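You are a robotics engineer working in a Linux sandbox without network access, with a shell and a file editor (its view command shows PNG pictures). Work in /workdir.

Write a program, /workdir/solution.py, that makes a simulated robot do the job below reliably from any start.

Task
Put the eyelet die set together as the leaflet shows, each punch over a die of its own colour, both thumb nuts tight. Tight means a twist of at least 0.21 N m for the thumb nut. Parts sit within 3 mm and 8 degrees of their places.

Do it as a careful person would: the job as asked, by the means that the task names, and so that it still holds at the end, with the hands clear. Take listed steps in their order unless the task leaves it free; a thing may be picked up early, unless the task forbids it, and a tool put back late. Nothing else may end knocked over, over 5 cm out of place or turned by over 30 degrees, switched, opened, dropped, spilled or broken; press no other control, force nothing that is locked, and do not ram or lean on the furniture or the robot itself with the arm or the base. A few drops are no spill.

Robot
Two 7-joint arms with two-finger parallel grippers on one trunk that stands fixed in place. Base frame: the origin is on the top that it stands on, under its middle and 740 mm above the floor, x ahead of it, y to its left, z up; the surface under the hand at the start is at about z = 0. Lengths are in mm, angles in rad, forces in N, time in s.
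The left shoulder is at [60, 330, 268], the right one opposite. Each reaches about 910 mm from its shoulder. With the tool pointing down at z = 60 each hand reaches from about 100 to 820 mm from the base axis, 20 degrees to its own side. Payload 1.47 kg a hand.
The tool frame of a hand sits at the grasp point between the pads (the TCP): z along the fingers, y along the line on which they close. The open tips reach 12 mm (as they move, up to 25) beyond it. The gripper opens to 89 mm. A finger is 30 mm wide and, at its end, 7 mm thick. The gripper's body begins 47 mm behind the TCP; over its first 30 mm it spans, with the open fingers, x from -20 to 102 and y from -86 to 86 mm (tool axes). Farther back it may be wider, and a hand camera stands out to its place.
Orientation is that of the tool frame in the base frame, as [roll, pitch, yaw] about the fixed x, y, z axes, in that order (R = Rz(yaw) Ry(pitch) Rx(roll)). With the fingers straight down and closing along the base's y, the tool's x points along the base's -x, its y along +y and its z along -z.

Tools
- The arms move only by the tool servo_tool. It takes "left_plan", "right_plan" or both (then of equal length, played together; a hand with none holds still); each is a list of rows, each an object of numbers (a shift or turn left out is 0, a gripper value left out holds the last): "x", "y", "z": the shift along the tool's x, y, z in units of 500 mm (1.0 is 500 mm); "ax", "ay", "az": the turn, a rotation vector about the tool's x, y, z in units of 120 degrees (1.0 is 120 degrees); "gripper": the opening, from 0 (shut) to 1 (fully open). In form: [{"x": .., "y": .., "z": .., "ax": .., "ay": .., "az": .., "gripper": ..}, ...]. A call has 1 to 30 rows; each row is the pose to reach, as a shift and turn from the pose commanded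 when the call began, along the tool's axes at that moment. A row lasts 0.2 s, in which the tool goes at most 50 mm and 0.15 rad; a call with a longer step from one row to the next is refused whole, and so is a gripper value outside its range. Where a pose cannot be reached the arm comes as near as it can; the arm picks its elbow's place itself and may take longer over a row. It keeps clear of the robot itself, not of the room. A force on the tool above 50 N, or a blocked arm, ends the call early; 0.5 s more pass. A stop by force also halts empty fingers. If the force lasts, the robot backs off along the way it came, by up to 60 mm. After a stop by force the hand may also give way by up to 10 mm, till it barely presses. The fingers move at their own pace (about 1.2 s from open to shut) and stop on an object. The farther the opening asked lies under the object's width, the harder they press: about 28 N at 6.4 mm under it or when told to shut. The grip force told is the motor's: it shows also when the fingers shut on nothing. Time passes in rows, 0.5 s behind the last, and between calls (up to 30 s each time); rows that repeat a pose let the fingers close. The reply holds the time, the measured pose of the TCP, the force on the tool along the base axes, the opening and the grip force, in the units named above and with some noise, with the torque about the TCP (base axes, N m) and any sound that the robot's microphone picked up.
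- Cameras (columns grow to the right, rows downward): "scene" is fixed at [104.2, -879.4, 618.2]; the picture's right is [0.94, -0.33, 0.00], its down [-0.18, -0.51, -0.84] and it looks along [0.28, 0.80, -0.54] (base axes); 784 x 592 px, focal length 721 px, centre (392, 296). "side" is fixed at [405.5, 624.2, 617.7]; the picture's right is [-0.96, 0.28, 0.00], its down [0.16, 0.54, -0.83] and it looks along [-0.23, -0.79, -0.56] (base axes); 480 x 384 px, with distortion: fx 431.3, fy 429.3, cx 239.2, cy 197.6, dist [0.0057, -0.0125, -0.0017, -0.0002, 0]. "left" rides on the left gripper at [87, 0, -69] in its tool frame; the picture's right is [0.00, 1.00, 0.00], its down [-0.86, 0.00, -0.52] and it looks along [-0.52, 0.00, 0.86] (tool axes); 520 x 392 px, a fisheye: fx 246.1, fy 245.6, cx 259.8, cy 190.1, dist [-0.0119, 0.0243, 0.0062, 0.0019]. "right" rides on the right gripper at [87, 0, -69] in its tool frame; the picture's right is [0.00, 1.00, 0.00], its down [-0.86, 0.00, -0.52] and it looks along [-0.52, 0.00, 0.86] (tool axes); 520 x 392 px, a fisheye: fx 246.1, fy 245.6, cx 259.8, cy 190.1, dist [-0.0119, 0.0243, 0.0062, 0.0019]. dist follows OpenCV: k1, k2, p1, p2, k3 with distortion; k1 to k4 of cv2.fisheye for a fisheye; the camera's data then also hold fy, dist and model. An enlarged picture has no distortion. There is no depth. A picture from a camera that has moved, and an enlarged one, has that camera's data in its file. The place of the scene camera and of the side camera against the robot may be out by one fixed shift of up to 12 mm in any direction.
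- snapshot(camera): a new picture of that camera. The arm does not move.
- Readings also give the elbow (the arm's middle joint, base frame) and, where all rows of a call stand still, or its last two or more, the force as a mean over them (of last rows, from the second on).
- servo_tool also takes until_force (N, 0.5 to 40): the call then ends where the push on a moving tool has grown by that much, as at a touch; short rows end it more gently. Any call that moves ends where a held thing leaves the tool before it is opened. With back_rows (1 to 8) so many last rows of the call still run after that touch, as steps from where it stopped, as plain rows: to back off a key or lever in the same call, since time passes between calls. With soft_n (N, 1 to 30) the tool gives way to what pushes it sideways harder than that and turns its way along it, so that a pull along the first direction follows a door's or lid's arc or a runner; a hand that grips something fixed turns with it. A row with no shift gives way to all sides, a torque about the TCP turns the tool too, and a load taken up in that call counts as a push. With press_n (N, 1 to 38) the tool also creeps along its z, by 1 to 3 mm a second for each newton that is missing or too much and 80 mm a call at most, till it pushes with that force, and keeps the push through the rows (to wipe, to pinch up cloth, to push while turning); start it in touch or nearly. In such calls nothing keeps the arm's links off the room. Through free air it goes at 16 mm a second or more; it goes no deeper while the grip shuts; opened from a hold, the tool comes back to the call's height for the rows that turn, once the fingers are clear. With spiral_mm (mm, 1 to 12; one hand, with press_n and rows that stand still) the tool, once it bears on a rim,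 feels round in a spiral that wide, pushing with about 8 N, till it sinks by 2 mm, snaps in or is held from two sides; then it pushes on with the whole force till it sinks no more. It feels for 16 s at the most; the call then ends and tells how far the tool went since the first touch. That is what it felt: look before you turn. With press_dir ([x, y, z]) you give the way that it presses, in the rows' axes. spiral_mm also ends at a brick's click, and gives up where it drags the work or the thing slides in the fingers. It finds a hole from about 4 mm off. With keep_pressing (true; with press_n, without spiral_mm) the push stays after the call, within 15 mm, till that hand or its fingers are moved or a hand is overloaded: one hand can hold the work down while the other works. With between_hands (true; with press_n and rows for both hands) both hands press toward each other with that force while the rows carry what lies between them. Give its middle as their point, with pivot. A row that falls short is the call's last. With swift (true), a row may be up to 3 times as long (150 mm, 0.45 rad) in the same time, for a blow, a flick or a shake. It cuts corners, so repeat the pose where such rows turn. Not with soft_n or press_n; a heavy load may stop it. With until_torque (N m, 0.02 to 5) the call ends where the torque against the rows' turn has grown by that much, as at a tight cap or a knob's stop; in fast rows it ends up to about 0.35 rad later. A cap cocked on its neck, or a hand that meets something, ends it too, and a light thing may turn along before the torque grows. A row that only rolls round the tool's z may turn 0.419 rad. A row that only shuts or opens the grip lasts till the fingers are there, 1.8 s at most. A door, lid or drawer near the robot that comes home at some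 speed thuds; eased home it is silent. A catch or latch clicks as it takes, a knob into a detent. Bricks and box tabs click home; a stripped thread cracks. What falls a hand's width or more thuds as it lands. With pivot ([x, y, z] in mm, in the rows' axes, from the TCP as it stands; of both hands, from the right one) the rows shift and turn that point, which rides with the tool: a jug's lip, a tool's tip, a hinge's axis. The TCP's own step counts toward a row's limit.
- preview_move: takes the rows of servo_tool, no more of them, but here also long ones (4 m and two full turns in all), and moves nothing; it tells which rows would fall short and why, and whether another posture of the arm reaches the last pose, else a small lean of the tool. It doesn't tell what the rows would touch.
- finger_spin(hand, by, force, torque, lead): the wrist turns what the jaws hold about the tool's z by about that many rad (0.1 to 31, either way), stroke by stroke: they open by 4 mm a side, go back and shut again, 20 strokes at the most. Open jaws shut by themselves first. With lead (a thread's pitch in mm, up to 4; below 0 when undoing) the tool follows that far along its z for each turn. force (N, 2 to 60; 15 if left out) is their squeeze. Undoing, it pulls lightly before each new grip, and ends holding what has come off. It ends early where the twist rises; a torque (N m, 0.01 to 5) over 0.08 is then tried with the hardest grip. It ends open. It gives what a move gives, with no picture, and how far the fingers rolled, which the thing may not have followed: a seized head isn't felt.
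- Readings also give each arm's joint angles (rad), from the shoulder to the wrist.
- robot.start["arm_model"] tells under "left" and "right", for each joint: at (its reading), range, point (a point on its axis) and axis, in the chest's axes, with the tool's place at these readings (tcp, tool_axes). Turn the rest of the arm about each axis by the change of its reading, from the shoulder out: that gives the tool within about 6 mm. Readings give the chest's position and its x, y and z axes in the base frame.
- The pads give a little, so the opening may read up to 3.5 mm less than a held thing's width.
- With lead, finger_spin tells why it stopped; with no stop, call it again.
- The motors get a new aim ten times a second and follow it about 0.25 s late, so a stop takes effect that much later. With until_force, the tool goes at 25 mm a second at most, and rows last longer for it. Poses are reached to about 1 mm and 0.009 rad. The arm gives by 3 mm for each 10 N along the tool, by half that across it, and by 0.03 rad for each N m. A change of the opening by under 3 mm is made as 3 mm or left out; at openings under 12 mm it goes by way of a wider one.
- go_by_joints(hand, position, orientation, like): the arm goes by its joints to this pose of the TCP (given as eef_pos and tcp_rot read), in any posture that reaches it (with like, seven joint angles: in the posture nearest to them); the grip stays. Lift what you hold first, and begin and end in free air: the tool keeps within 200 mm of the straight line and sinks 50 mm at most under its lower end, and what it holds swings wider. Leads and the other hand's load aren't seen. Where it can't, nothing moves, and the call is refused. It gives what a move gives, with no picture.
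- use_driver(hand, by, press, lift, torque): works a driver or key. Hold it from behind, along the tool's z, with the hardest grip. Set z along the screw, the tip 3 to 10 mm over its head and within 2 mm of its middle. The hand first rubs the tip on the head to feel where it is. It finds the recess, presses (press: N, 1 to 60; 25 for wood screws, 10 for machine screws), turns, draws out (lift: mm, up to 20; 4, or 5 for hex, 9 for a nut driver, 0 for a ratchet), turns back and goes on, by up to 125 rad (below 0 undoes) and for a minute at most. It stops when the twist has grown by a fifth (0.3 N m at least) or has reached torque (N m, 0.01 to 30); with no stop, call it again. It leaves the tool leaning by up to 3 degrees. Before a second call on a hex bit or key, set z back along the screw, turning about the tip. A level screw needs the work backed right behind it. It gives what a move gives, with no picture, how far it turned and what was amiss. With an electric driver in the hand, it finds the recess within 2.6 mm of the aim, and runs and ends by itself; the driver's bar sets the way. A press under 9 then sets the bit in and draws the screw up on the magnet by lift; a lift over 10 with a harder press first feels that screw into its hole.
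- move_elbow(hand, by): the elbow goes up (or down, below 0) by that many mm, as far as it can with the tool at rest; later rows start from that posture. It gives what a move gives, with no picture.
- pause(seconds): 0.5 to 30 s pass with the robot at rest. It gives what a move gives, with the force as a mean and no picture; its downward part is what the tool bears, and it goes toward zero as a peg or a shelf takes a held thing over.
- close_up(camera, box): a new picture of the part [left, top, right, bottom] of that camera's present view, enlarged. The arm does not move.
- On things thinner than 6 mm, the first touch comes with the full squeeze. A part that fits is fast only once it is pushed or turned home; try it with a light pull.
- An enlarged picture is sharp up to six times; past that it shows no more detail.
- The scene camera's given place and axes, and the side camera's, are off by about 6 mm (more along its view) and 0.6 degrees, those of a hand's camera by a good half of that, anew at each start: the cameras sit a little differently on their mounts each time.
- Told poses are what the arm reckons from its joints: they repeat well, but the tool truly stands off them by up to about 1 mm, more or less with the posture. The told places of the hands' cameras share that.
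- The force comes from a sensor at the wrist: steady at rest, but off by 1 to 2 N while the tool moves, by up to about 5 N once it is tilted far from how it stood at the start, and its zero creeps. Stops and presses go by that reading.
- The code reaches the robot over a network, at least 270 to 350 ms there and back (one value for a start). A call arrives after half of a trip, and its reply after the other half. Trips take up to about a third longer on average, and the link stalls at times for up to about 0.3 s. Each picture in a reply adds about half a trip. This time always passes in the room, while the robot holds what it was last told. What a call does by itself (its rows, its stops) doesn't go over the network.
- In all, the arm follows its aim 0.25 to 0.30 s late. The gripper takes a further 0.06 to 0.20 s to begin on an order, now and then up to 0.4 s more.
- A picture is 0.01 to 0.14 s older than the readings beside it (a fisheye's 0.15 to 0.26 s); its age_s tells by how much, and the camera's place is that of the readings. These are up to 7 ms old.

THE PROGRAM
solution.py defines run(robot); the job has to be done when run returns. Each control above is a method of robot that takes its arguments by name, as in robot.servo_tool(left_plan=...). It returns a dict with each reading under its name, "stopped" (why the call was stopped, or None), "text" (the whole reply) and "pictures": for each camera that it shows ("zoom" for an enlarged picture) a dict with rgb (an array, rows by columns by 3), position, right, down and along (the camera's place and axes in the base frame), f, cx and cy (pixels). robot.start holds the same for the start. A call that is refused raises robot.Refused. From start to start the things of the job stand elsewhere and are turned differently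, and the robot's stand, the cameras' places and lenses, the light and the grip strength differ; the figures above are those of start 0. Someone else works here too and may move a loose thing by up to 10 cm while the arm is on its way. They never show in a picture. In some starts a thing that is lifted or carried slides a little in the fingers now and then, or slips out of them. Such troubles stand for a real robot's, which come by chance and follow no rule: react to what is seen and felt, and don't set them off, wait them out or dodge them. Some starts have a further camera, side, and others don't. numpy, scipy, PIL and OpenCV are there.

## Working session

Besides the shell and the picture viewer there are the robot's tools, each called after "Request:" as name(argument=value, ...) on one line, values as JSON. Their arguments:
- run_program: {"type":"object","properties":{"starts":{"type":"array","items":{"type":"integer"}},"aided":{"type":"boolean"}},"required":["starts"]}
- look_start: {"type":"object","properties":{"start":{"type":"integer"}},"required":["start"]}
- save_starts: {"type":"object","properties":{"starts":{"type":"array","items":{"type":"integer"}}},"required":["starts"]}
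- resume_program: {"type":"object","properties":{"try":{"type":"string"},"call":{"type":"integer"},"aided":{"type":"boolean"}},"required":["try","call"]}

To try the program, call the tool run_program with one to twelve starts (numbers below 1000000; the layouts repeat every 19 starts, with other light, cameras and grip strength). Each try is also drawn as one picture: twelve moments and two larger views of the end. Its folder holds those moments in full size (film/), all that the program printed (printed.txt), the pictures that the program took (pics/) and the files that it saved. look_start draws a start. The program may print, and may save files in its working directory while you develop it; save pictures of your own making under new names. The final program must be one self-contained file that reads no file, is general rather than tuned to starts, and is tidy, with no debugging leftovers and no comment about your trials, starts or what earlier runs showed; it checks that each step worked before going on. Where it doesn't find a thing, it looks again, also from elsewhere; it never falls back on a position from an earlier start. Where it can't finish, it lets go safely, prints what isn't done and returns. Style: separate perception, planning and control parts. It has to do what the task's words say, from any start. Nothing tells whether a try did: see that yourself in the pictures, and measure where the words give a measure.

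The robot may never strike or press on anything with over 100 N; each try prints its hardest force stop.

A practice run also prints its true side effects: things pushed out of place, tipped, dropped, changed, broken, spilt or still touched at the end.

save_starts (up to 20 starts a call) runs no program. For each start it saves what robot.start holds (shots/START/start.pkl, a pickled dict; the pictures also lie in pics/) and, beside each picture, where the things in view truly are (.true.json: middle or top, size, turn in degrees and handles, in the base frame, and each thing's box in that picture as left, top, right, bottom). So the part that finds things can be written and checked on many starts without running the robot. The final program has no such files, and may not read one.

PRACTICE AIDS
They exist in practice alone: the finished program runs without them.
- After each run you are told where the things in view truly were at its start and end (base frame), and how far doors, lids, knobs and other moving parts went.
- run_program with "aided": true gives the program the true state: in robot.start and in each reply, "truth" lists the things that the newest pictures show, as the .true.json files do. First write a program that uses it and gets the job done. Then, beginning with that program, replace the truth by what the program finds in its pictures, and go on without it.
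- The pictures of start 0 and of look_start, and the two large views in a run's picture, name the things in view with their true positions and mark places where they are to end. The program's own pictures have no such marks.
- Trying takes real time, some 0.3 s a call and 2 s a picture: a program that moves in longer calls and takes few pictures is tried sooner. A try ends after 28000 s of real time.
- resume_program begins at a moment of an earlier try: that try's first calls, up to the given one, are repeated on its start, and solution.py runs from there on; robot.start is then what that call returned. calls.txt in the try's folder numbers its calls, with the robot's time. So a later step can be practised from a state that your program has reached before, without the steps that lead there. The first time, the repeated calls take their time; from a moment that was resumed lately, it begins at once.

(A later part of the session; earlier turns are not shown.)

```bash
cd /workdir; cat src/51_skills.py
```

```text
class Worker:
    """The robot at the bench, with one arm at work and the other parked."""

    NUDGES = ((1.2, 0), (-1.2, 0), (0, 1), (0, -1), (2.4, 0), (-2.4, 0), (3.6, 0), (-3.6, 0))
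    SNUG, TIGHT, MOST_TURNING = 0.12, 0.27, 60.0

    def __init__(self, robot):
        self.arms = [Arm(robot, side) for side in ("right", "left")]
        self.arm, self.bench = self.arms[0], Bench()
        self.way_back, self.disturbed = [], []

    # Getting about

    def go(self, goal):
        route = plan_route(self.arm, goal, self.arm.body, self.bench.obstacles())
        if route is None:
            self.arm.troubles.append(goal)
            raise OutOfReach("there is no clear way for the arm")
        self.arm.follow(route)

    def park(self, arm):
        if norm(arm.pose[:3, 3] - arm.park[:3, 3]) > 20:
            self.arm = arm
            self.go(arm.park)

    def use(self, arm):
        for other in self.arms:
            if other is not arm:
                self.park(other)
        self.arm = arm

    def descend(self, way):
        """Feel along a way, from its end at travel height down to its first pose."""
        for above, below in zip(way[:0:-1], way[-2::-1]):
            self.way_back.insert(0, above)
            if self.arm.feel(below):
                self.arm.troubles.append(way[0])
                self.disturbed.append(way[0][:3, 3])
                raise Setback("the hand met something on its way down")

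    def withdraw(self):
        """Go back up to travel height the way the hand came, gently at first."""
        arm = self.arm
        way, self.way_back = self.way_back[:-1], []
        if way:
            arm.move(*way, step=10)
        top = arm.body.lifted(arm.pose)
        rise = top[2, 3] - arm.pose[2, 3]
        if rise > 5:
            heights = np.cumsum([3, 5, 7, 10, 15] + [20] * 10)
            with contextlib.suppress(OutOfReach):
                arm.play(list(shift(z=np.r_[heights[heights < rise], rise]) @ arm.pose))

    def recover(self):
        """Come back to an empty hand at travel height, and look over what has been disturbed."""
        arm = self.arm
        if arm.grip:
            arm.set_gap(0)
            if not arm.holds:
                self.disturbed.append(arm.pose[:3, 3])
                arm.grip = None
        self.withdraw()
        if arm.grip:
            self.put_down()
        while self.disturbed:
            self.look_around(self.disturbed.pop())

    # Looking

    def look(self, target, distance, half_width, count, varied=False):
        """Views of the target from up to so many directions."""
        arm, views = self.arm, []
        solids = self.bench.obstacles()
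        for tool in plan_looks(arm, target, distance, count, solids, arm.body, varied):
            with contextlib.suppress(OutOfReach):
                self.go(tool)
                views.append(arm.view(target, half_width))
        return views

    def look_closely(self, target, half_width, count):
        views = self.look(target, max(240, 2.3 * half_width), half_width, count)
        if len(views) < 2:
            raise Setback("the place cannot be seen well")
        return views

    def sweep(self, targets, count=1):
        """Wide views of all the targets on the table that the arm can get a look at."""
        return [view for x, y in targets for view in self.look(np.r_[x, y, 0.0], 380, 165, count)]

    def look_around(self, point):
        """Find anew what lies within a hand's length of the point."""
        point = np.r_[np.clip(point[0], 130, 520), point[1], 10]
        views = self.sweep(point[:2] + 60 * np.array([[1, 1], [1, -1], [-1, -1], [-1, 1]]))
        if views:
            self.bench.update(views, point, 170, 1.0)

    def step_aside(self):
        """Move a wide plate in the hand out of the camera's sight of what is below it."""
        arm, solids = self.arm, self.bench.obstacles()
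        tools = arm.pose @ shift(y=[-80, 80, -60, 60])
        costs = postures(arm, tools, solids)[1] + [0, 0, 3, 3]
        costs[arm.body.clearance(tools, solids, 3) < 3] = np.inf
        if np.isinf(costs.min()):
            arm.troubles.append(arm.pose)
            raise Setback("there is no room to look past the plate")
        arm.move(tools[costs.argmin()])

    def sight_die_set(self, seat):
        """The die set as the camera shows it from where the hand is."""
        arm, bench, here = self.arm, self.bench, self.arm.pose
        if arm.grip and arm.grip.shape in (HOLDER, STRIKER):
            self.step_aside()
        in_the_way = fingers_at(arm.pose, arm.gap)
        if arm.grip:
            in_the_way += Thing(arm.grip.shape, arm.pose @ arm.grip.held).solids
        view = arm.view(apply(bench.shoe, np.multiply(seat.place, [0.5, 0.5, 1])), 115)
        found = fit_die_set(bench.die_set, [view], [solid.grown(2) for solid in in_the_way])
        if found.match < 0.3 or found.evidence < 30:
            self.disturbed.append(bench.die_set.centre)
            raise Setback("the die set is not where it was")
        if arm.pose is not here:
            arm.move(here)
        bench.shoe = levelled(found.pose)
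        return found.pose

    def sight_held_part(self, just_gripped=False):
        """Measure how the part sits between the fingers."""
        arm, grip = self.arm, self.arm.grip
        if not arm.holds:
            raise Setback(f"the {grip.shape.name} is not in the hand")
        part = Thing(grip.shape, arm.pose @ grip.held)
        view = arm.view(part.centre, grip.shape.reach + 16)
        around = near_solids(self.bench.obstacles(), part.centre, 120)
        found = fit_in_hand(part, view, around + fingers_at(arm.pose, grip.width), just_gripped)
        if found.match > 0.35 and found.evidence > 10:
            arm.grip = replace(grip, held=inverse(arm.pose) @ found.pose)

    def check_seat(self, seat):
        """Make sure that the part is down in its seat; one that is not counts as loose again."""
        bench = self.bench
        expected = Thing(seat.shape, bench.shoe @ seat.pose)
        views = self.look_closely(expected.centre, max(85, seat.shape.reach + 20), 2)
        die_set = fit_die_set(bench.die_set, views, expected.solids)
        part, error = fit_at_seat(die_set, seat, views)
        if part.match > 0.3 and error < 2.5:
            bench.shoe, bench.filled = levelled(die_set.pose), bench.filled + (seat,)
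            return
        if is_convincing(part):
            bench.parts.append(part)
        else:
            self.disturbed.append(expected.centre)
        raise Setback(f"the {seat.shape.name} is not down in its seat")

    # Handling

    def pick(self, part, transfer):
        arm, grip, visit = self.arm, transfer.grip, transfer.pick
        arm.set_gap(visit.gap)
        self.go(visit.hover)
        occluders = self.bench.obstacles(without=part) + fingers_at(arm.pose, arm.gap)
        seen = refine(part, [arm.view(part.centre, part.shape.reach + 30)], [1, 1, 0, 0, 0, 0],
                      occluders, COARSE_TO_FINE[2:-1])
        if seen.match < 0.2 and seen.evidence < -8:
            self.disturbed.append(part.centre)
            raise Setback(f"the {part.shape.name} has been moved")
        correction = (seen.centre - part.centre) * (seen.match > 0.4)
        self.descend([shift(*correction) @ tool for tool in visit.way])
        arm.set_gap(0)
        if abs(arm.gap - grip.width) > 3:
            arm.set_gap(visit.gap)
            arm.troubles.append(visit.tool)
            self.disturbed.append(part.centre)
            raise Setback(f"the fingers did not close on the {part.shape.name}")
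        arm.grip = grip
        self.bench.take(part)
        self.sight_held_part(just_gripped=True)
        self.withdraw()

    def let_go(self, gap):
        self.arm.grip = None
        self.arm.set_gap(gap)
        self.withdraw()

    def put_down(self, rest=None):
        """Leave the held part on the table."""
        arm, shape = self.arm, self.arm.grip.shape
        self.sight_held_part()
        rest, visit = plan_lay_down(arm, rest, self.bench.obstacles())
        self.go(visit.hover)
        if not arm.feel(shift(z=12) @ visit.tool):
            arm.feel(visit.tool, step=2.5)
        self.bench.parts.append(Thing(shape, rest, match=1.0, evidence=500.0))
        self.let_go(visit.gap)

    def hover_over(self, seat):
        """Hold the part high above its seat; returns the visit planned and the seat's pose."""
        arm, place = self.arm, None
        for _ in range(4):
            solids, goals = self.bench.obstacles(), seat_goals(seat, self.bench.shoe)
            if seat.shape is NUT:
                start, _ = plan_stroke(arm, arm.grip, self.bench.shoe @ seat.pose, solids)
                goals = Goals.above(start[None], seat.drops)
            visit = (best_visit(arm, arm.grip, goals, solids)
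                     or best_visit(arm, arm.grip, goals, solids, margin=0.2))
            if visit is None:
                break
            if place is not None and not differ(arm.pose, visit.hover, 20, 0.2):
                return visit, place
            self.go(visit.hover)
            self.sight_held_part()
            place = self.sight_die_set(seat) @ seat.pose
        raise Setback(f"held like this, the {seat.shape.name} cannot go to its seat")

    def insert(self, seat, place, drop):
        """Lower the part into its seat, feeling for the opening if it meets the rim."""
        arm, offset, nudges = self.arm, np.zeros(3), list(self.NUDGES)
        upright, height = arm.pose, seat.depth + 4
        sideways = frame_along(Z, np.cross(arm.pose[:3, 1], Z))
        for _ in range(len(nudges) + 3):
            arm.move(tool_over(shift(*offset) @ place, height, upright, arm.grip), step=3)
            free = arm.force
            if not arm.feel(tool_over(shift(*offset) @ place, drop, upright, arm.grip), step=2.5):
                return
            reached = (inverse(place) @ arm.pose @ arm.grip.held)[2, 3]
            if reached < max(*seat.drops, 0) + 2:
                return
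            push, height = arm.force - free, reached + 3
            if norm(push[:2]) > max(1.5, 0.3 * abs(push[2])):
                offset = offset + 0.6 * unit(push * [1, 1, 0])
            elif nudges:
                offset = rotate(sideways, [*nudges.pop(0), 0])
            arm.move(shift(z=3) @ arm.pose, step=3)
        raise Setback(f"the {seat.shape.name} does not go in")

    def set_in(self, seat):
        """Take the held part to its seat and leave it there."""
        arm = self.arm
        visit, place = self.hover_over(seat)
        arm.move(tool_over(place, (inverse(place) @ arm.pose @ arm.grip.held)[2, 3], arm.pose,
                           arm.grip), step=10)
        if arm.feel(tool_over(place, seat.depth + 8, arm.pose, arm.grip)):
            raise Setback("the hand met something above the seat")
        self.sight_held_part()
        place = self.sight_die_set(seat) @ seat.pose
        self.insert(seat, place, visit.drop)
        if seat.shape is NUT:
            self.start_thread(place)
        self.let_go(visit.gap)

    def start_thread(self, place):
        """Give the nut that bears on its stud a first turn, about its own axis."""
        arm = self.arm
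        _, angle = plan_stroke(arm, arm.grip, place, self.bench.obstacles())
        angles = np.arange(0.12, angle + 0.06, 0.12)
        places = arm.pose @ arm.grip.held @ turn(Z, -angles)
        places = shift(z=-THREAD_PITCH * angles / (2 * np.pi)) @ places
        arm.play(list(places @ inverse(arm.grip.held)), until_torque=self.SNUG)

    def tighten(self, seat):
        """Turn the nut down, stroke by stroke, until the wrist feels that it is tight."""
        arm, grip, gap = self.arm, TURNING_GRIP, NUT.grip_width + 12
        start, angle = plan_stroke(arm, grip, self.bench.shoe @ seat.pose, self.bench.obstacles())
        if angle < 1:
            raise Setback("there is no room to turn the nut")
        arm.set_gap(gap)
        self.go(arm.body.lifted(start @ inverse(grip.held), TRAVEL_HEIGHT + 10))
        tool = tool_over(self.sight_die_set(seat) @ seat.pose, 0.0, arm.pose, grip)
        self.descend([tool, arm.pose])
        snug = False
        for _ in range(int(self.MOST_TURNING / angle) + 2):
            arm.set_gap(0)
            if abs(arm.gap - grip.width) > 3:
                break
            first = arm.joints[6]
            if snug and arm.roll(min(angle, 1.4), 0.05, until_torque=self.TIGHT):
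                self.let_go(gap)
                return
            snug = snug or arm.roll(angle, 0.3, until_torque=self.SNUG)
            arm.set_gap(gap)
            arm.roll(-abs(arm.joints[6] - first), 0.4)
            arm.move(tool)
        self.let_go(gap)
        raise Setback("the nut does not come tight")
```

```bash
cd /workdir; cat src/50_arm.py; cat src/20_shapes.py
```

```text
# ======================================================================================
# Control
# ======================================================================================

class Setback(Exception):
    """A step did not go as planned; the job takes a new look and tries again."""


class OutOfReach(Setback):
    """The arm has not got to where it was to go, but it has met nothing."""


def thinned(start, tools, step, step_angle):
    """The indices of as few of the finely spaced poses as keep each step within the limits."""
    kept, last = [], start
    for index, following in enumerate(tools[1:]):
        if differ(last, following, step, step_angle):
            kept.append(index)
            last = tools[index]
    return kept + [len(tools) - 1]


class Arm:
    """One arm with its gripper and its camera."""

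    STEP, STEP_ANGLE, ROWS = 45.0, 0.14, 30
    SHIFT_UNIT, TURN_UNIT, GAP_UNIT = 500.0, 2 * np.pi / 3, 88.7
    TOUCH = 6.0

    def __init__(self, robot, side):
        self.robot, self.side = robot, side
        self.kinematics, self.camera = Kinematics(robot.start, side), Camera()
        outward = np.sign(self.kinematics.shoulder[1])
        self.park = frame_along(-Z, [1, outward, 0], (270, 750 * outward, 310))
        self.grip, self.troubles = None, []
        self.read(robot.start)

    @property
    def body(self):
        return self.grip.body if self.grip else hand_body(min(round(self.gap), FULL_GAP))

    @property
    def holds(self):
        return self.grip is not None and abs(self.gap - self.grip.width) < 3.5

    def read(self, reply):
        def value(name):
            return np.array(reply[f"{self.side}_{name}"], float)

        rotation = Rotation.from_euler("xyz", value("tcp_rot")).as_matrix()
        self.pose, self.joints = pose(rotation, value("eef_pos")), value("joint angles")
        self.force, self.moment = value("ft_force"), value("moment")
        self.gap = float(value("finger_gap"))
        return reply["stopped"]

    def send(self, rows, gap=None, **options):
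        """One call of the servo.  Returns whether a guard among the options ended it."""
        if gap is not None:
            rows[0]["gripper"] = min(gap / self.GAP_UNIT, 1.0)
        stopped = self.read(self.robot.servo_tool(**{f"{self.side}_plan": rows}, **options))
        if stopped and not (options and "asked" in stopped):
            raise Setback(stopped)
        return bool(stopped)

    def play(self, tools, **options):
        """One row for each pose.  Returns whether a guard ended the motion."""
        for first in range(0, len(tools), self.ROWS):
            changes = inverse(self.pose) @ np.stack(tools[first:first + self.ROWS])
            twists = np.hstack([changes[:, :3, 3] / self.SHIFT_UNIT,
                                rotation_vector(changes) / self.TURN_UNIT])
            rows = [dict(zip(("x", "y", "z", "ax", "ay", "az"), row)) for row in twists.tolist()]
            if self.send(rows, **options):
                return True
            self.arrive(tools[first + len(rows) - 1])
        return False

    def arrive(self, goal):
        """Wait for an arm that lags behind."""
        for _ in range(3):
            if differ(self.pose, goal, 2, 0.015):
                self.send([{"x": 0.0}])
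        if differ(self.pose, goal, 6, 0.05):
            self.troubles.append(goal)
            raise OutOfReach("the arm fell short")

    def move(self, *targets, step=STEP, **options):
        """Go in straight lines through the targets."""
        return self.play([tool for start, end in zip((self.pose,) + targets, targets)
                          for tool in between(start, end, step, self.STEP_ANGLE)], **options)

    def feel(self, target, step=5.0):
        """Go slowly toward the target; returns whether the hand met something on the way."""
        return self.move(target, step=step, until_force=self.TOUCH)

    def roll(self, angle, step, **options):
        """Turn about the fingers' axis; returns whether a guard ended the turn."""
        angles = np.linspace(0, angle, int(abs(angle) / step) + 2)[1:]
        return self.send([{"az": a / self.TURN_UNIT} for a in angles.tolist()], **options)

    def set_gap(self, gap):
        self.send([{"x": 0.0}], gap=gap)

    def follow(self, route):
        """Go along a planned route; an empty hand with much room makes large turns by joints."""
        turning = np.abs(route.postures[-1] - self.joints)[[2, 6]] > (0.4, 1.2)
        if turning.any() and not self.grip and route.clearance > 50 and len(route.postures) == 1:
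            if self.swing(route.tools[-1], route.postures[-1]):
                self.move(route.tools[-1])
                return
        tools = route.tools
        while len(tools):
            stops = thinned(self.pose, tools, self.STEP - 5, self.STEP_ANGLE - 0.01)[:self.ROWS - 4]
            self.move(*tools[stops])
            tools = tools[stops[-1] + 1:]

    def swing(self, tool, posture):
        """Go to the pose by the joints; returns whether the robot would."""
        angles = Rotation.from_matrix(tool[:3, :3]).as_euler("xyz")
        try:
            stopped = self.read(self.robot.go_by_joints(
                hand=self.side, position=tool[:3, 3].tolist(), orientation=angles.tolist(),
                like=posture.tolist()))
        except self.robot.Refused:
            return False
        if stopped:
            raise Setback(stopped)
        return True

    def view(self, target, half_width):
        """An enlarged picture of the space around the target."""
        lens = self.robot.start["pictures"][self.side]
        sight = apply(inverse(self.pose @ CAMERA), target)
        angle = np.arctan2(norm(sight[:2]), sight[2])
        middle = np.array([lens["cx"], lens["cy"]]) + lens["f"] * angle * unit(sight[:2])
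        half = lens["f"] * min(np.arctan2(half_width, norm(sight)), 0.65)
        middle = np.clip(middle, half, np.array(lens["rgb"].shape[1::-1]) - half)
        reply = self.robot.close_up(camera=self.side, box=[*(middle - half), *(middle + half)])
        return View(reply["pictures"]["zoom"], self.pose, self.camera, norm(sight))
# ======================================================================================
# Models
# ======================================================================================

def rim(radius, z, x=0.0, y=0.0):
    """A level circle as rows of a point and the short piece of edge that it stands for."""
    count = int(np.clip(4 * radius, 12, 48))
    spokes = radius * direction(np.pi / 2, circle_angles(count))
    return np.hstack([spokes + [x, y, z], np.cross(Z, spokes) * 2 * np.pi / count])


def line(start, end, spacing):
    start, end = np.asarray(start, float), np.asarray(end, float)
    count = max(2, int(norm(end - start) / spacing))
    piece = (end - start) / count
    return np.hstack([start + np.outer(np.arange(count) + 0.5, piece), np.tile(piece, (count, 1))])


def top_edges(solid, spacing=4.0):
    corners = apply(solid.frame, solid.half * [[-1, -1, 1], [1, -1, 1], [1, 1, 1], [-1, 1, 1]])
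    return np.vstack([line(a, b, spacing) for a, b in zip(corners, np.roll(corners, 1, 0))])


def lower_edges(solid, eye, spacing=4.0):
    """The lower edges of those sides of a box that are turned to the eye."""
    corners = apply(solid.frame, solid.half * [[-1, -1, -1], [1, -1, -1], [1, 1, -1], [-1, 1, -1]])
    return [line(a, b, spacing) for a, b in zip(corners, np.roll(corners, 1, 0))
            if unit(np.cross(b - a, Z)) @ (eye - a) > 0.15 * abs(eye[2] - a[2])]


def hidden(solids, eye, points, margin):
    result = np.zeros(len(points), bool)
    for solid in solids:
        result |= solid.hides(eye, points, margin)
    return result


@dataclass(eq=False)
class Shape:
    """A kind of thing: the solids that fill it, its edges, and points that show its colour.

    Mantles are upright cones (x, y, radius, z, radius, z) and slabs are boxes; which of their
    edges show depends on the view.  Holes are (x, y, radius, z of the floor).  Round parts have a profile of (radius, z) corners.
    A part is gripped across its grip width, somewhere within the heights of its grip span.
    """

    name: str
    colour: str
    solids: list
    edges: np.ndarray
    core: np.ndarray
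    mantles: list = field(default_factory=list)
    slabs: list = field(default_factory=list)
    holes: list = field(default_factory=list)
    profile: np.ndarray = None
    grip_width: float = 0.0
    grip_span: tuple = (0.0, 0.0)

    def hull(self):
        return np.vstack([solid.corners() for solid in self.solids])

    def skin(self):
        """Points all over a part."""
        if not self.is_round:
            spans = zip(self.hull.min(0), self.hull.max(0), (17, 3, 2))
            return grid(*(np.linspace(*span) for span in spans))
        rings = np.vstack([np.linspace(a, b, int(abs(b[1] - a[1]) / 7) + 2)
                           for a, b in zip(self.profile, self.profile[1:])])
        return np.vstack([radius * direction(np.pi / 2, circle_angles(2 * int(radius / 2 + 2)))
                          + z * Z for radius, z in np.unique(rings, axis=0)])

    def height(self):
        return self.hull[:, 2].max()

    @property
    def middle(self):
        return Z * self.height / 2

    def reach(self):
        return norm(self.hull - self.middle).max()

    @property
    def is_round(self):
        return self.profile is not None

    @property
    def has_equal_ends(self):
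        return self.is_round and len(self.profile) == 2

    def outline(self, eye):
        """The edges that an eye at this place in the shape's frame can see."""
        edges = [self.edges] + [edge for slab in self.slabs for edge in lower_edges(slab, eye)]
        for x, y, low_radius, low, high_radius, high in self.mantles:
            away = eye[:2] - [x, y]
            radius = low_radius + (high_radius - low_radius) * (eye[2] - low) / (high - low)
            if abs(radius) < norm(away):
                spread = np.arccos(radius / norm(away)) * np.array([-1, 1])
                for side in direction(np.pi / 2, np.arctan2(away[1], away[0]) + spread):
                    edges.append(line([x, y, low] + low_radius * side,
                                      [x, y, high] + high_radius * side,
                                      1.5 if self.is_round else 5.0))
        edges = np.vstack(edges)
        return edges[~hidden(self.solids, eye, edges[:, :3], -0.45)]


@dataclass(eq=False)
class Thing:
    """A shape at a pose, with the share of its edges and of its colour that pictures showed.

    The evidence sums up, in mm of edge, what spoke for it less what spoke against it.
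    """

    shape: Shape
    pose: np.ndarray
    match: float = 0.0
    tint: float = 0.0
    evidence: float = 0.0

    @property
    def centre(self):
        return apply(self.pose, self.shape.middle)

    @property
    def solids(self):
        return [solid.moved(self.pose) for solid in self.shape.solids]


def solids_of(things):
    return [solid for thing in things for solid in thing.solids]


def turned(name, colour, profile, rims, grip_span, bore=0.0):
    """A round part from the (radius, z) corners of its outside and its visible (radius, z) rims."""
    profile = np.array(profile, float)
    sides = [(a, b) for a, b in zip(profile, profile[1:]) if b[1] > a[1]]
    solids = [cylinder((a[0] + b[0]) / 2, (a[1], b[1])) for a, b in sides]
    edges = np.vstack([rim(*circle) for circle in rims])
    core = np.vstack([rim((min(a[0], b[0]) + (bore or 0.2 * a[0])) / 2, z)[::3, :3] for a, b in sides
                      if b[1] - a[1] > 8 for z in np.arange(a[1] + 3, b[1] - 1, 5)])
    mantles = [(0, 0, *a, *b) for a, b in sides if b[1] - a[1] > 3]
    return Shape(name, colour, solids, edges, core, mantles, profile=profile,
                 grip_width=2 * profile[:, 0].max(), grip_span=grip_span)


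def sleeve(name, colour, radius, bore, height):
    return turned(name, colour, [(radius, 0), (radius, height)],
                  grid([radius, bore], [0, height]), (0, height), bore)


def plate(name, colour, length, width, height, holes):
    """A flat part with (x, y, radius) holes."""
    body = box((-length / 2, length / 2), (-width / 2, width / 2), (0, height))
    core = grid(np.linspace(-0.45, 0.45, 14) * length, np.array([-0.3, 0.0, 0.3]) * width, [height])
    for x, y, radius in holes:
        core = core[norm(core[:, :2] - [x, y]) > radius + 2]
    edges = np.vstack([top_edges(body)] + [rim(radius, height, x, y) for x, y, radius in holes])
    return Shape(name, colour, [body], edges, core, slabs=[body], grip_width=width,
                 grip_span=(0, height))


def board(name, length, width, rails, holes=()):
    """A wooden board with rails given by their spans, and (x, y, radius, z) holes in the rails."""
    solids = [box((-length / 2, length / 2), (-width / 2, width / 2), (0, 9), floor=True)]
    solids += [box(*spans, floor=True) for spans in rails]
    edges = [top_edges(solid) for solid in solids] + [rim(r, z, x, y) for x, y, r, z in holes]
    core = grid(np.linspace(-0.46, 0.46, 7) * length, np.linspace(-0.46, 0.46, 7) * width, [9])
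    return Shape(name, "wood", solids, np.vstack(edges), core,
                 holes=[(*hole[:3], 9) for hole in holes])


HOLES, POSTS, ROW = (-39, -13, 13, 39), (-75, 75), -2.5
PINS, PIN_ROW = (-34, 34), 32.5


def die_shoe():
    shoe = plate("die shoe", "slate", 200, 95, 20, [(x, ROW, 6.3) for x in HOLES])
    for x in POSTS:
        shoe.solids += [cylinder(8, (20, 103), x, ROW), cylinder(4, (103, 120.5), x, ROW)]
        shoe.mantles += [(x, ROW, 8, 30, 8, 101), (x, ROW, 4, 106, 4, 119)]
        shoe.edges = np.vstack([shoe.edges, rim(3.2, 120.5, x, ROW)])
    for x in PINS:
        shoe.solids.append(cylinder(3, (20, 31), x, PIN_ROW))
        shoe.edges = np.vstack([shoe.edges, rim(2.6, 31, x, PIN_ROW)])
    return shoe


def heel_board():
    """The board with the heels, where the things of the job next door begin."""
    rails = [((x - 16, x + 16), (-80, 80), (9, 20)) for x in (-46, 46)]
    shape = board("heel board", 178, 178, rails)
    for x, y in grid([-46, 46], [-46, 46]):
        shape.solids.append(box((x - 28, x + 28), (y - 32, y + 32), (18, 28)))
        shape.edges = np.vstack([shape.edges, rim(2.8, 26, x, y - 14), rim(2.8, 26, x, y + 14)])
        shape.core = shape.core[np.abs(shape.core[:, :2] - [x, y]).max(1) > 29]
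    return shape


def leaflet(width=425.0, length=312.0):
    """A leaflet on its stand, leaning back along x from its lower edge."""
    face = turn(Y, -np.pi / 3)
    sheet = box((0, length), (-width / 2, width / 2), (-3, 1.5)).moved(face)
    stand = box((8, 200), (-width / 2, width / 2), (0, 3))
    core = grid([6], np.linspace(-0.48, 0.48, 16) * width, [1])
    return Shape("leaflet", "paper", [sheet, stand], top_edges(sheet, 8.0), apply(face, core))


DIE_BODY, DIE_RIMS = [(5.9, 0), (5.9, 10), (10, 10), (10, 22)], [(5.4, 0), (10, 10), (9.7, 22)]
PUNCH_HEAD, PUNCH_RIMS = [(4.95, 32), (9, 32), (9, 44)], [(9, 32), (8.7, 44)]
EYELET_DIE = turned("eyelet die", "silver", DIE_BODY + [(3.5, 22), (2, 26)],
                    DIE_RIMS + [(3.5, 22), (1.9, 26)], (10, 22))
HOOK_DIE = turned("hook die", "gold", DIE_BODY + [(7.5, 22), (7.5, 24)],
                  DIE_RIMS + [(7.5, 24), (5, 24)], (10, 22))
EYELET_PUNCH = turned("eyelet punch", "silver", [(1, 0), (4.95, 7)] + PUNCH_HEAD,
                      PUNCH_RIMS, (32, 44))
HOOK_PUNCH = turned("hook punch", "gold", [(3.5, 0), (4.95, 1.8)] + PUNCH_HEAD,
                    PUNCH_RIMS + [(4, 0.5)], (32, 44))
SPRING = sleeve("spring", "red", 13.5, 8.6, 44)
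COLLAR = sleeve("collar", "white", 13, 8.4, 10)
NUT = sleeve("thumb nut", "black", 14.75, 4.3, 15)
FENCE = plate("edge fence", "green", 110, 14, 16, [(x, 0, 3.5) for x in PINS])
STRIKER = plate("striker plate", "black", 190, 42, 8, [(x, 0, 8.7) for x in POSTS])
HOLDER = plate("punch holder", "blue", 190, 42, 14,
               [(x, 0, 8.3) for x in POSTS] + [(x, 0, 5.2) for x in HOLES[:3]])
SHOE, HEEL_BOARD, LEAFLET = die_shoe(), heel_board(), leaflet()
RACK = board("plate rack", 208, 188, [((x - 6, x + 6), (-88, 88), (9, 21)) for x in (-45, 45)])
TOOL_BOARD = board("tool board", 208, 188,
                   [((-96, -66), (-88, 88), (9, 19)), ((-43, -13), (-88, 88), (9, 33))],
                   [(x, y, radius, z) for x, radius, z in ((-81, 6.3, 19), (-28, 5.3, 33))
                    for y in (-66, -22, 22, 66)])
PUNCHES, PLATES = (EYELET_PUNCH, HOOK_PUNCH), (HOLDER, STRIKER, FENCE)
ROUND_PARTS = (EYELET_DIE, HOOK_DIE, *PUNCHES, SPRING, COLLAR, NUT)


@dataclass(frozen=True)
class Seat:
    """Where a part belongs, in the shoe's frame.

    Its foot meets the hole or the post at the entry height.  It may be let go from any of the
    drops above its place, the first being the best.
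    """

    shape: Shape
    place: tuple
    entry: float
    drops: tuple

    @property
    def pose(self):
        return shift(*self.place)

    @property
    def depth(self):
        return self.entry - self.place[2]


def row_of_seats(shapes, xs, y, z, entry, drops):
    return tuple(Seat(shape, (x, y, z), entry, drops) for shape, x in zip(shapes, xs))


STEPS = (
    row_of_seats([EYELET_DIE] * 2 + [HOOK_DIE] * 2, HOLES, ROW, 10, 20, (0.3, 2, 4, 5.5)),
    row_of_seats([FENCE], [0], PIN_ROW, 20, 31, (0.3, 3)),
    row_of_seats([SPRING] * 2, POSTS, ROW, 20, 120.5, (0.5, 8, 16, 26, 40)),
    row_of_seats([HOLDER], [0], ROW, 64, 120.5, (0.3, 3)),
    row_of_seats([EYELET_PUNCH] * 2 + [HOOK_PUNCH] * 2, HOLES, ROW, 46, 78, (0.5, 4, 8, 13, 18, 22)),
    row_of_seats([STRIKER], [0], ROW, 90, 120.5, (0.3, 3)),
    row_of_seats([COLLAR] * 2, POSTS, ROW, 98, 120.5, (0.3, 3, 6)),
    row_of_seats([NUT] * 2, POSTS, ROW, 114.5, 120.5, (-2,)),
)
SEATS = tuple(itertools.chain(*STEPS))
NUT_SEATS, COLLAR_TOP, THREAD_PITCH = STEPS[-1], 108.0, 1.25


@functools.lru_cache(maxsize=None)
def assembled(seats):
    """The shoe with parts in these seats, as one shape; nuts may be anywhere on their studs."""
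    shape = replace(SHOE, solids=list(SHOE.solids), mantles=list(SHOE.mantles),
                    slabs=list(SHOE.slabs))
    for seat in seats:
        part, (x, y, z) = seat.shape, seat.place
        if part is NUT:
            shape.solids.append(cylinder(NUT.grip_width / 2, (COLLAR_TOP, z + NUT.height), x, y))
            continue
        shape.solids += Thing(part, seat.pose).solids
        shape.edges = np.vstack([shape.edges, part.edges + [x, y, z, 0, 0, 0]])
        shape.mantles += [tuple(np.add(mantle, [x, y, 0, z, 0, z])) for mantle in part.mantles]
        shape.slabs += [slab.moved(seat.pose) for slab in part.slabs]
    shape.core = shape.core[~hidden(shape.solids[1:], 5000 * Z, shape.core, 2.0)]
    return shape
```

```bash
cd /workdir; cat src/33_find.py; cat src/42_grasps.py
```

```text
FLAT = np.array([8, 8, 0, 0, 0, 0.08])
NEARLY_FLAT = np.array([8, 8, 1, 0.003, 0.003, 0.08])
ROLLING = np.array([3, 3, 0, 0, 0, 0.2])
LOOSE = np.array([3, 3, 3, 0.25, 0.25, 0.25])
LOOSE_PLATE = np.array([5, 5, 3, 0.03, 0.03, 0.06])
COARSE_TO_FINE = (4, 3, 2, 1.5, 1, 0.7, 0.5, 0.4)


def mean_seen(values):
    """The mean over the first axis of the values that are not nan, and how many there are."""
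    count = np.isfinite(values).sum(0)
    return np.nansum(values, 0) / np.maximum(count, 1), count


def showing(views, point, margin):
    """The views that show the point, or miss it by less than the margin."""
    return [view for view in views if view.shows(view.pixels(point), -margin * view.scale)] or views


def best_fit(fits):
    return max(fits, key=lambda thing: thing.evidence, default=None)


def likeliest(fits):
    """The first fit, which is the expected one, unless another is clearly better."""
    best = best_fit(fits)
    return best if best.evidence > fits[0].evidence + 0.15 * abs(fits[0].evidence) + 5 else fits[0]


def slide_and_flip(thing, views, freedom, occluders, slides):
    """A long, nearly symmetric thing fitted anew, also further along itself and end for end."""
    guesses = [Thing(thing.shape, thing.pose @ shift(x=slide) @ turn(Z, angle))
               for slide in slides for angle in (0, np.pi)]
    fits = [refine(guess, views, freedom, occluders, (3, 2, 1)) for guess in guesses]
    fits.sort(key=lambda fit: -fit.evidence)
    return best_fit(refine(fit, views, freedom, occluders, (2, 1.5, 1, 0.7, 0.5))
                    for fit in fits[:3])


def best_level_fit(shape, all_clues, origins, headings, freedom, occluders):
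    """The best fit of a large shape that lies level at one of the origins and headings."""
    def alike(turns, other):
        return np.abs(turns[:, :3, 0] @ other[:3, 0]) > 0.9

    turns = turn(Z, headings)
    origins = np.broadcast_to(origins, (len(turns),) + origins.shape)
    scores = np.vstack([weigh_poses(shape, turns[part], origins[part], all_clues)
                        for part in np.array_split(np.arange(len(turns)), 6)])
    views = [clues.view for clues in all_clues]
    return best_fit(refine(Thing(shape, guess), showing(views, guess[:3, 3], 0.8 * shape.reach),
                           freedom, occluders, (5, 4, 3, 2, 1.5, 1, 0.7))
                    for _, guess in best_poses(scores, turns, origins, 3, alike, 30))


def find_leaflets(all_clues):
    """The leaflets that stand at the back of the bench, facing the robot."""
    origins = grid(np.arange(460, 660, 5.0), np.arange(-700, 800, 5.0), [0])
    headings, leaflets = np.radians(np.arange(-6, 7, 1.5)), []
    while len(origins):
        found = best_level_fit(LEAFLET, all_clues, origins, headings, FLAT, ())
        if found.match < 0.45 or found.evidence < 50:
            break
        leaflets.append(found)
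        origins = origins[np.abs(origins[:, 1] - found.pose[1, 3]) > 430]
    return leaflets


def find_large(shape, all_clues, area, others):
    """The likeliest pose of a board, a plate or the die set in the area, or None."""
    xs, ys = (np.arange(*span, 6.0) for span in area)
    spots = grid(xs, ys, [20])
    cover, _ = mean_seen([clues.look_up(clues.colour(shape.colour), spots.reshape(len(xs), -1, 3))
                          for clues in all_clues])
    width = min(np.ptp(shape.hull[:, :2], axis=0).min(), 130)
    cover = ndimage.uniform_filter(cover, max(2, round(width / 6))).ravel()
    for solid in solids_of(other for other in others if other.shape.colour == shape.colour):
        cover[solid.distance(spots) < 0.4 * width] = 0
    levels, slides, freedom = [0], [0], FLAT
    if shape in PLATES:
        levels, slides, freedom = (0, 10, 21), range(-27, 28, 9), LOOSE_PLATE
    order = np.argsort(-cover)[:2500 // len(levels)]
    spots = spots[order[cover[order] > max(0.35 * cover.max(), 0.1)]]
    if not len(spots):
        return None
    origins = np.vstack([spots * [1, 1, 0] + level * Z for level in levels])
    best = best_level_fit(shape, all_clues, origins, circle_angles(72), freedom, solids_of(others))
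    views = showing([clues.view for clues in all_clues], best.centre, shape.reach)
    best = slide_and_flip(best, views, freedom, solids_of(others), slides)
    return best if best.match > 0.25 and best.evidence > 50 else None


def promising_spots(all_clues, area):
    """Places where the pictures agree on edges that run all ways, as round parts have them."""
    xs, ys = (np.arange(*span, 3.0) for span in area)
    votes = np.zeros((len(xs), len(ys)))
    for height in (8, 22, 38):
        spots = grid(xs, ys, [height]).reshape(len(xs), -1, 3)
        mean, count = mean_seen([clues.look_up(clues.roundness, spots) for clues in all_clues])
        votes = np.maximum(votes, mean * count / (count + 0.3))
    peaks = np.argwhere((votes == ndimage.maximum_filter(votes, 7)) & (votes > 0.25))
    return [np.array([xs[i], ys[j], 20]) for i, j in peaks[np.argsort(-votes[tuple(peaks.T)])]]


def guesses_near(spot, all_clues, relief):
    """Round parts, each with its score, that would explain the pictures near the spot."""
    def alike(turns, other):
        return turns[:, :3, 2] @ other[:3, 2] > 0.75

    all_clues = [clues for clues in all_clues
                 if np.isfinite(clues.look_up(clues.open, spot[None])[0])]
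    around = spot + grid(*[np.arange(-14, 15, 3.5)] * 2, [0])
    offsets = grid(*[np.arange(-30, 31, 2.5)] * 2, [0])
    for shape in ROUND_PARTS:
        tints = [clues.look_up(clues.colour(shape.colour), around) for clues in all_clues]
        if np.any(np.greater(tints, 0.45)):
            turns = all_turns(shape)
            origins = relief.drop(shape, turns, spot + offsets[norm(offsets) < shape.reach + 2])
            scores = weigh_poses(shape, turns, origins, all_clues)
            for score, guess in best_poses(scores, turns, origins, 4, alike, 15):
                yield Thing(shape, guess, evidence=score)


def worth_fitting(guesses):
    """The guesses that are neither repeats nor far worse than their rivals for the same spot."""
    kept = []
    for guess in sorted(guesses, key=lambda guess: -guess.evidence):
        rivals = [other for other in kept if norm(other.centre - guess.centre) < 14]
        repeated = any(other.shape is guess.shape and np.abs(other.pose - guess.pose).max() < 0.1
                       for other in rivals)
        least = max([-25] + [other.evidence * 0.7 - 30 for other in rivals])
        if not repeated and guess.evidence > least:
            kept.append(guess)
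    return kept


def sinks_into(part, solids):
    return any(solid.distance(apply(part.pose, part.shape.core)).min() < 0 for solid in solids)


def at_rest(part, relief, views, occluders):
    """The part moved to where it would rest, unless the pictures speak against that."""
    rested = part
    for _ in range(2):
        rested = Thing(part.shape, relief.settle(rested))
        rested = refine(rested, views, ROLLING, occluders, (1.5, 1, 0.7))
    on_level_ground = np.ptp(relief.under(apply(part.pose, 1.2 * part.shape.skin))) < 1
    agrees = rested.pose[:3, 2] @ part.pose[:3, 2] > (0.93 if on_level_ground else 0.997)
    near = norm(rested.centre - part.centre) < 6
    if agrees and near:
        return replace(part, pose=rested.pose)
    sunk = max(0.0, -apply(part.pose, part.shape.skin)[:, 2].min())
    return replace(part, pose=shift(z=sunk) @ part.pose)


def find_round_parts(views, area, standing, taken, hints, tolerance):
    """All that looks like a round part in the area, among the things known to stand there.

    No part is found within the solids that are taken.  Hints are parts that were seen before.
    """
    walls = TRUNK + solids_of(thing for thing in standing if thing.shape is LEAFLET)
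    heels = solids_of(thing for thing in standing if thing.shape is HEEL_BOARD)
    screens = walls + [solid for solid in heels if not solid.floor]
    all_clues = [Clues(view, 1, standing, screens) for view in views]
    relief, occluders = Relief(standing), TRUNK + solids_of(standing)
    guesses = [guess for spot in promising_spots(all_clues, area)
               if min(solid.distance(spot * [1, 1, 0.2]) for solid in walls) > 3
               for guess in guesses_near(spot, all_clues, relief)]

    def surroundings(guess):
        return showing(views, guess.centre, 10), near_solids(occluders, guess.centre, 70)

    def fitted(guess):
        seen, near = surroundings(guess)
        return refine(guess, seen, LOOSE, near, np.geomspace(1.8, tolerance, 5))

    parts = []
    for part in sorted(map(fitted, worth_fitting(guesses) + hints), key=lambda fit: -fit.evidence):
        if part.evidence > 15 and not sinks_into(part, screens + taken + solids_of(parts)):
            if part.shape is SPRING:  # its coils are easily taken for its ends
                part = best_fit(fitted(Thing(SPRING, part.pose @ shift(z=z))) for z in (-6, 0, 6))
            parts.append(at_rest(part, relief, *surroundings(part)))
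    return parts
@dataclass(eq=False)
class Grip:
    """A part's pose in the tool frame, the width between the pads, and a cost for weakness."""

    shape: Shape
    held: np.ndarray
    width: float
    cost: float = 0.0
    fits_seat: bool = True

    def load(self):
        skin = apply(self.held, self.shape.skin)
        return Body(np.c_[skin, np.zeros(len(skin))])

    def body(self):
        return Body(np.vstack([hand_spheres(self.width), self.load.spheres]))


def held_across(shape, anchor, depth, x=0.0, lean=0.0):
    """The part's pose in the hand with a height of its axis so deep behind the finger tips."""
    place = shift(x, 0, tip_reach(shape.grip_width) - depth)
    return place @ turn(Y, np.radians(lean)) @ turn(X, np.pi) @ shift(z=-anchor)


TURNING_GRIP = Grip(NUT, held_across(NUT, 3.0, 0.0), NUT.grip_width)


def side_grips(shape):
    """Grips across the part, with its axis leaning in the plane of the pads."""
    low, high = shape.grip_span
    tip = tip_reach(shape.grip_width)
    contact = np.outer(np.arange(low + 0.25, high, 0.5), Z)
    anchors = {(low + high) / 2, max((low + high) / 2, high - 8)}
    leans = [0, 15, 30, 40, 50, 60, 75, 90, 105, 120, 135] if shape.is_round else [0, 15, 28]
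    leans = sorted({sign * lean for lean in leans for sign in (-1, 1)})
    offsets, depths = np.arange(-3, 4) * 3.5, (2, 3.3, 5, 8, 12)
    for anchor, lean, x, depth in itertools.product(sorted(anchors), leans, offsets, depths):
        held = held_across(shape, anchor, depth, x, lean)
        points = apply(held, contact)
        inside = np.minimum(PAD_HALF_WIDTH - 1 - np.abs(points[:, 0]), tip - points[:, 2])
        hold = 0.5 * ramp(inside, 1, 4).sum()
        if hold > 4.4:
            weakness = max(0.0, 1 - hold / min(high - low - 2.5, 18))
            cost = 10 * weakness + 0.15 * abs(x) + 0.06 * abs(lean) + 0.05 * depth
            cost += 3 * (lean != 0 and not shape.is_round)
            yield Grip(shape, held, shape.grip_width, cost, shape is not NUT or lean == 0)


def end_grips(shape):
    """Grips on the two faces of a round part's thickest piece, for parts in a tight spot."""
    low, high = shape.grip_span
    radii = shape.profile[:, 0]
    neck = radii[radii < radii.max()].max(initial=0)
    depth = -(neck + 1.3) if neck else 3.0
    if radii.max() + depth > 2.5:
        for angle, x in itertools.product((-np.pi / 2, np.pi / 2), (0, -5, 5, -10, 10)):
            held = (shift(x, 0, tip_reach(high - low) - depth) @ turn(X, angle)
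                    @ shift(z=-(low + high) / 2))
            yield Grip(shape, held, high - low, 20 + 0.3 * abs(x), False)


@functools.lru_cache(maxsize=None)
def grips_for(shape):
    """All the ways to hold a part, the best first."""
    grips = list(side_grips(shape))
    if shape.is_round:
        grips += end_grips(shape)
    elif shape is HOLDER:
        grips += [replace(grip, held=grip.held @ turn(Z, np.pi)) for grip in grips]
    return sorted(grips, key=lambda grip: grip.cost)


def alike_poses(shape, frame):
    """The poses in which the part cannot be told from itself in this one."""
    if not shape.is_round:
        return frame @ turn(Z, circle_angles(1 if shape is HOLDER else 2))
    axis = frame[:3, 2]
    toward = Z if abs(axis[2]) < 0.995 else frame[:3, 0]
    frames = frame_along(axis, toward, frame[:3, 3]) @ turn(Z, circle_angles(24))
    if shape.has_equal_ends:
        return np.vstack([frames, frames @ shift(z=shape.height) @ turn(X, np.pi)])
    return frames


@dataclass
class Goals:
    """Poses in which a part may be let go, with the height it then falls and a cost for that."""

    places: np.ndarray
    drops: np.ndarray
    costs: np.ndarray

    @classmethod
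    def above(cls, places, drops):
        lifted = np.vstack([shift(z=drop) @ places for drop in drops])
        return cls(lifted, np.repeat(drops, len(places)),
                   np.repeat(1.5 * np.arange(len(drops)), len(places)))


@dataclass
class Visit:
    """The hand at a low pose with its fingers open by the gap, and its way to travel height."""

    way: list
    gap: float
    drop: float
    cost: float

    @property
    def tool(self):
        return self.way[0]

    @property
    def hover(self):
        return self.way[-1]


def ways_up(tool, body, may_slant):
    """Ways from a low pose to travel height: straight up, or first back along the fingers."""
    yield [tool, body.lifted(tool)]
    for back in (60, 130) if may_slant else ():
        free = shift(z=15) @ tool
        out = free @ shift(z=-back)
        yield [tool, free, out, body.lifted(out)]


def way_is_clear(arm, way, grip, gap, solids, least):
    """Whether the open hand, and the part in the closed one, can go along the way."""
    tools = np.stack([tool for a, b in zip(way, way[1:]) for tool in between(a, b, 9.0, 1.0)])
    return (hand_body(gap).clearance(tools, solids, least).min() >= least
            and grip.load.clearance(tools[1:], MAST[1:], 2).min() >= 2
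            and np.isfinite(postures(arm, np.stack(way[1:]), solids)[1]).all())


def best_visit(arm, grip, goals, solids, part=None, margin=1.2):
    """The best way to let the part go at one of the goals, or to take it if it is handed in."""
    tools = goals.places @ inverse(grip.held)
    index = np.flatnonzero(tools[:, 2, 2] < -0.3)
    index = index[hand_body(grip.width).clearance(tools[index], [TABLE], margin) >= margin]
    if not len(index):
        return None
    around = near_solids(solids, tools[0, :3, 3], 340)
    index = index[hand_body(grip.width).clearance(tools[index], around, margin) >= margin]
    least, openings = (margin + 1.3, ((14, 0), (8, 1))) if part else (margin + 0.3, ((7, 0),))
    options = []
    for opening, surcharge in openings:
        hand, own = hand_body(grip.width + opening), part.solids if part else []
        free = index[hand.clearance(tools[index], around + own, margin) >= margin]
        room = hand.clearance(shift(z=4) @ tools[free], around, 5.2)
        options += [(i, grip.width + opening, goals.costs[i] + surcharge + 1.5 * (5.2 - clear))
                    for i, clear in zip(free, room) if clear >= least]
    if not options:
        return None
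    index, gaps, costs = map(np.array, zip(*options))
    joints, strain = postures(arm, tools[index], solids)
    costs += strain + 0.3 * effort(joints, arm.joints) + 2 * np.arccos(-tools[index, 2, 2].clip(-1))
    costs += 5 * out_of_sight(apply(goals.places[0], grip.shape.middle), tools[index], around)
    for k in np.argsort(costs)[:min(8, np.isfinite(costs).sum())]:
        for way in ways_up(tools[index[k]], grip.body, part is not None):
            if way_is_clear(arm, way, grip, gaps[k], solids, least):
                return Visit(way, gaps[k], goals.drops[index[k]], costs[k] + 2 * (len(way) - 2))
    return None


@dataclass
class Transfer:
    """How a part is gripped and taken, and where it is put down if it does not go to its seat."""

    grip: Grip
    pick: Visit
    cost: float
    rest: np.ndarray = None


def plan_transfer(arm, part, grips, goals, solids, choices=8):
    """The best of the first few grips that can both take the part and let it go at a goal."""
    picks, transfers = Goals.above(alike_poses(part.shape, part.pose), [0.0]), []
    for grip in grips:
        if (goals.places @ inverse(grip.held))[:, 2, 2].min() > -0.3:
            continue
        pick = best_visit(arm, grip, picks, solids, part)
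        place = pick and best_visit(arm, grip, goals, solids)
        if place:
            transfers.append(Transfer(grip, pick, grip.cost + pick.cost + place.cost))
        if len(transfers) == choices:
            break
    return min(transfers, key=lambda transfer: transfer.cost, default=None)


def plan_stroke(arm, grip, place, solids):
    """For a nut: its pose at the start of the longest clear clockwise turn, and that angle."""
    places = alike_poses(NUT, place)[:24][::-1]
    tools = places @ inverse(grip.held)
    joints, costs = postures(arm, tools, solids)
    clear = hand_body(grip.width + 12).clearance(shift(z=4) @ tools, solids, 5) >= 5
    clear &= np.isfinite(costs) & (np.abs(joints[:, 6]) < 2.5)
    goes_on = clear & np.roll(clear, -1) & (np.abs(np.roll(joints[:, 6], -1) - joints[:, 6]) < 1)
    lengths = [np.argmin(np.roll(goes_on, -first)) for first in range(len(places))]
    return places[np.argmax(lengths)], max(lengths) // 2 * np.pi / 6


def seat_goals(seat, shoe):
    return Goals.above(alike_poses(seat.shape, shoe @ seat.pose), seat.drops)


def rest_goals(shape, rest):
    return Goals.above(alike_poses(shape, rest), (0.8, 2.5, 4.0))


def stances(shape):
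    """How the part may be left on the table, each with tool poses that it may need there."""
    if not shape.is_round:
        tool = inverse(grips_for(shape)[0].held)
        return [(stance, [stance @ tool]) for stance in turn(Z, circle_angles(8))]
    anchor = np.mean(shape.grip_span)
    leaning = inverse(np.stack([held_across(shape, anchor, 3, -7, 33),
                                held_across(shape, anchor, 3, 5, -55)]))
    upright = [(np.eye(4), np.vstack([way @ leaning for way in turn(Z, circle_angles(8))]))]
    if shape in (COLLAR, NUT):
        return upright
    on_side = Relief([]).settle(Thing(shape, turn(Y, np.pi / 2) @ shift(*-shape.middle)))
    lying = [(stance, stance @ turn(Z, [0, np.pi]) @ leaning)
             for stance in turn(Z, circle_angles(8)) @ on_side]
    return lying if shape in PUNCHES else upright + lying


def resting_poses(shape, arms, solids):
    """For each stance, the part's pose at a handy place with room for it and for the hand."""
    spots = pose(position=grid(np.arange(150, 501, 16), np.arange(-320, 321, 16), [0]))
    around = [solid for solid in solids if solid is not TABLE]
    footprint = Body(np.c_[shape.skin, np.zeros(len(shape.skin))])
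    scores, poses = [], []
    for stance, tools in stances(shape):
        room = footprint.clearance(spots @ stance, around, 40)
        index = np.repeat(np.flatnonzero(room > 6), len(tools))
        if not len(index):
            continue
        tools = spots[index] @ np.resize(tools, (len(index), 4, 4))
        merit = room[index] + 4 * hand_body(shape.grip_width + 14).clearance(tools, around, 12)
        merit -= 0.04 * norm(spots[index, :3, 3] - [320, 0, 0])
        best = np.argsort(-merit)[:200]
        strain = np.minimum([postures(arm, tools[best], solids)[1] for arm in arms], 50)
        merit = merit[best] - strain.min(0) - 0.1 * strain.max(0)
        scores.append(merit.max() + 100 * (stance[2, 2] > 0.9))
        poses.append(spots[index[best[merit.argmax()]]] @ stance)
    return [poses[index] for index in np.argsort(scores)[::-1]]


def plan_move(arm, arms, part, seat, bench, stops):
    """The arm's next transfer of a part that gets to its seat with so many stops at most.

    From a stop on the table, any of the arms may take the part on.
    """
    shape, solids = part.shape, bench.obstacles(without=part)
    seating = [grip for grip in grips_for(shape) if grip.fits_seat]
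    rests = resting_poses(shape, arms, solids) if stops else []

    @functools.cache
    def leads_on(index, stops):
        return any(onward(other, Thing(shape, rests[index]), fewer, 1)
                   for fewer in range(stops + 1) for other in arms)

    def onward(mover, thing, stops, choices):
        if stops == 0:
            goals = seat_goals(seat, bench.shoe)
            return plan_transfer(mover, thing, seating, goals, solids, choices)
        for index, rest in enumerate(rests):
            if leads_on(index, stops - 1):
                goals = rest_goals(shape, rest)
                first = plan_transfer(mover, thing, grips_for(shape), goals, solids, choices)
                if first:
                    return replace(first, rest=rest)
        return None

    return onward(arm, part, stops, 8)


def plan_lay_down(arm, rest, solids):
    """Where and how to leave the part in the hand: in this pose if it can be, else as it comes."""
    grip = arm.grip
    rests = resting_poses(grip.shape, [arm], solids)
    for place in [rest] * (rest is not None) + rests:
        visit = best_visit(arm, grip, rest_goals(grip.shape, place), solids)
        if visit:
            return place, visit
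    spot = rests[0][:3, 3] if rests else arm.pose[:3, 3]
    sunk = shift(*(spot - 500 * Z - apply(arm.pose @ grip.held, grip.shape.middle))) @ arm.pose
    tool = grip.body.lifted(sunk, 1.0)
    return tool @ grip.held, Visit([tool, grip.body.lifted(tool)], grip.width + 7, 0.0, 0.0)


def tool_over(place, height, tool, grip):
    """The tool pose, nearest to this one, that has the held part square above the place."""
    heading = (inverse(place) @ tool @ grip.held)[:2, 0]
    spin = np.arctan2(heading[1], heading[0])
    if not grip.shape.is_round:
        spin = np.round(spin / np.pi) * np.pi
    return place @ shift(z=height) @ turn(Z, spin) @ inverse(grip.held)
```

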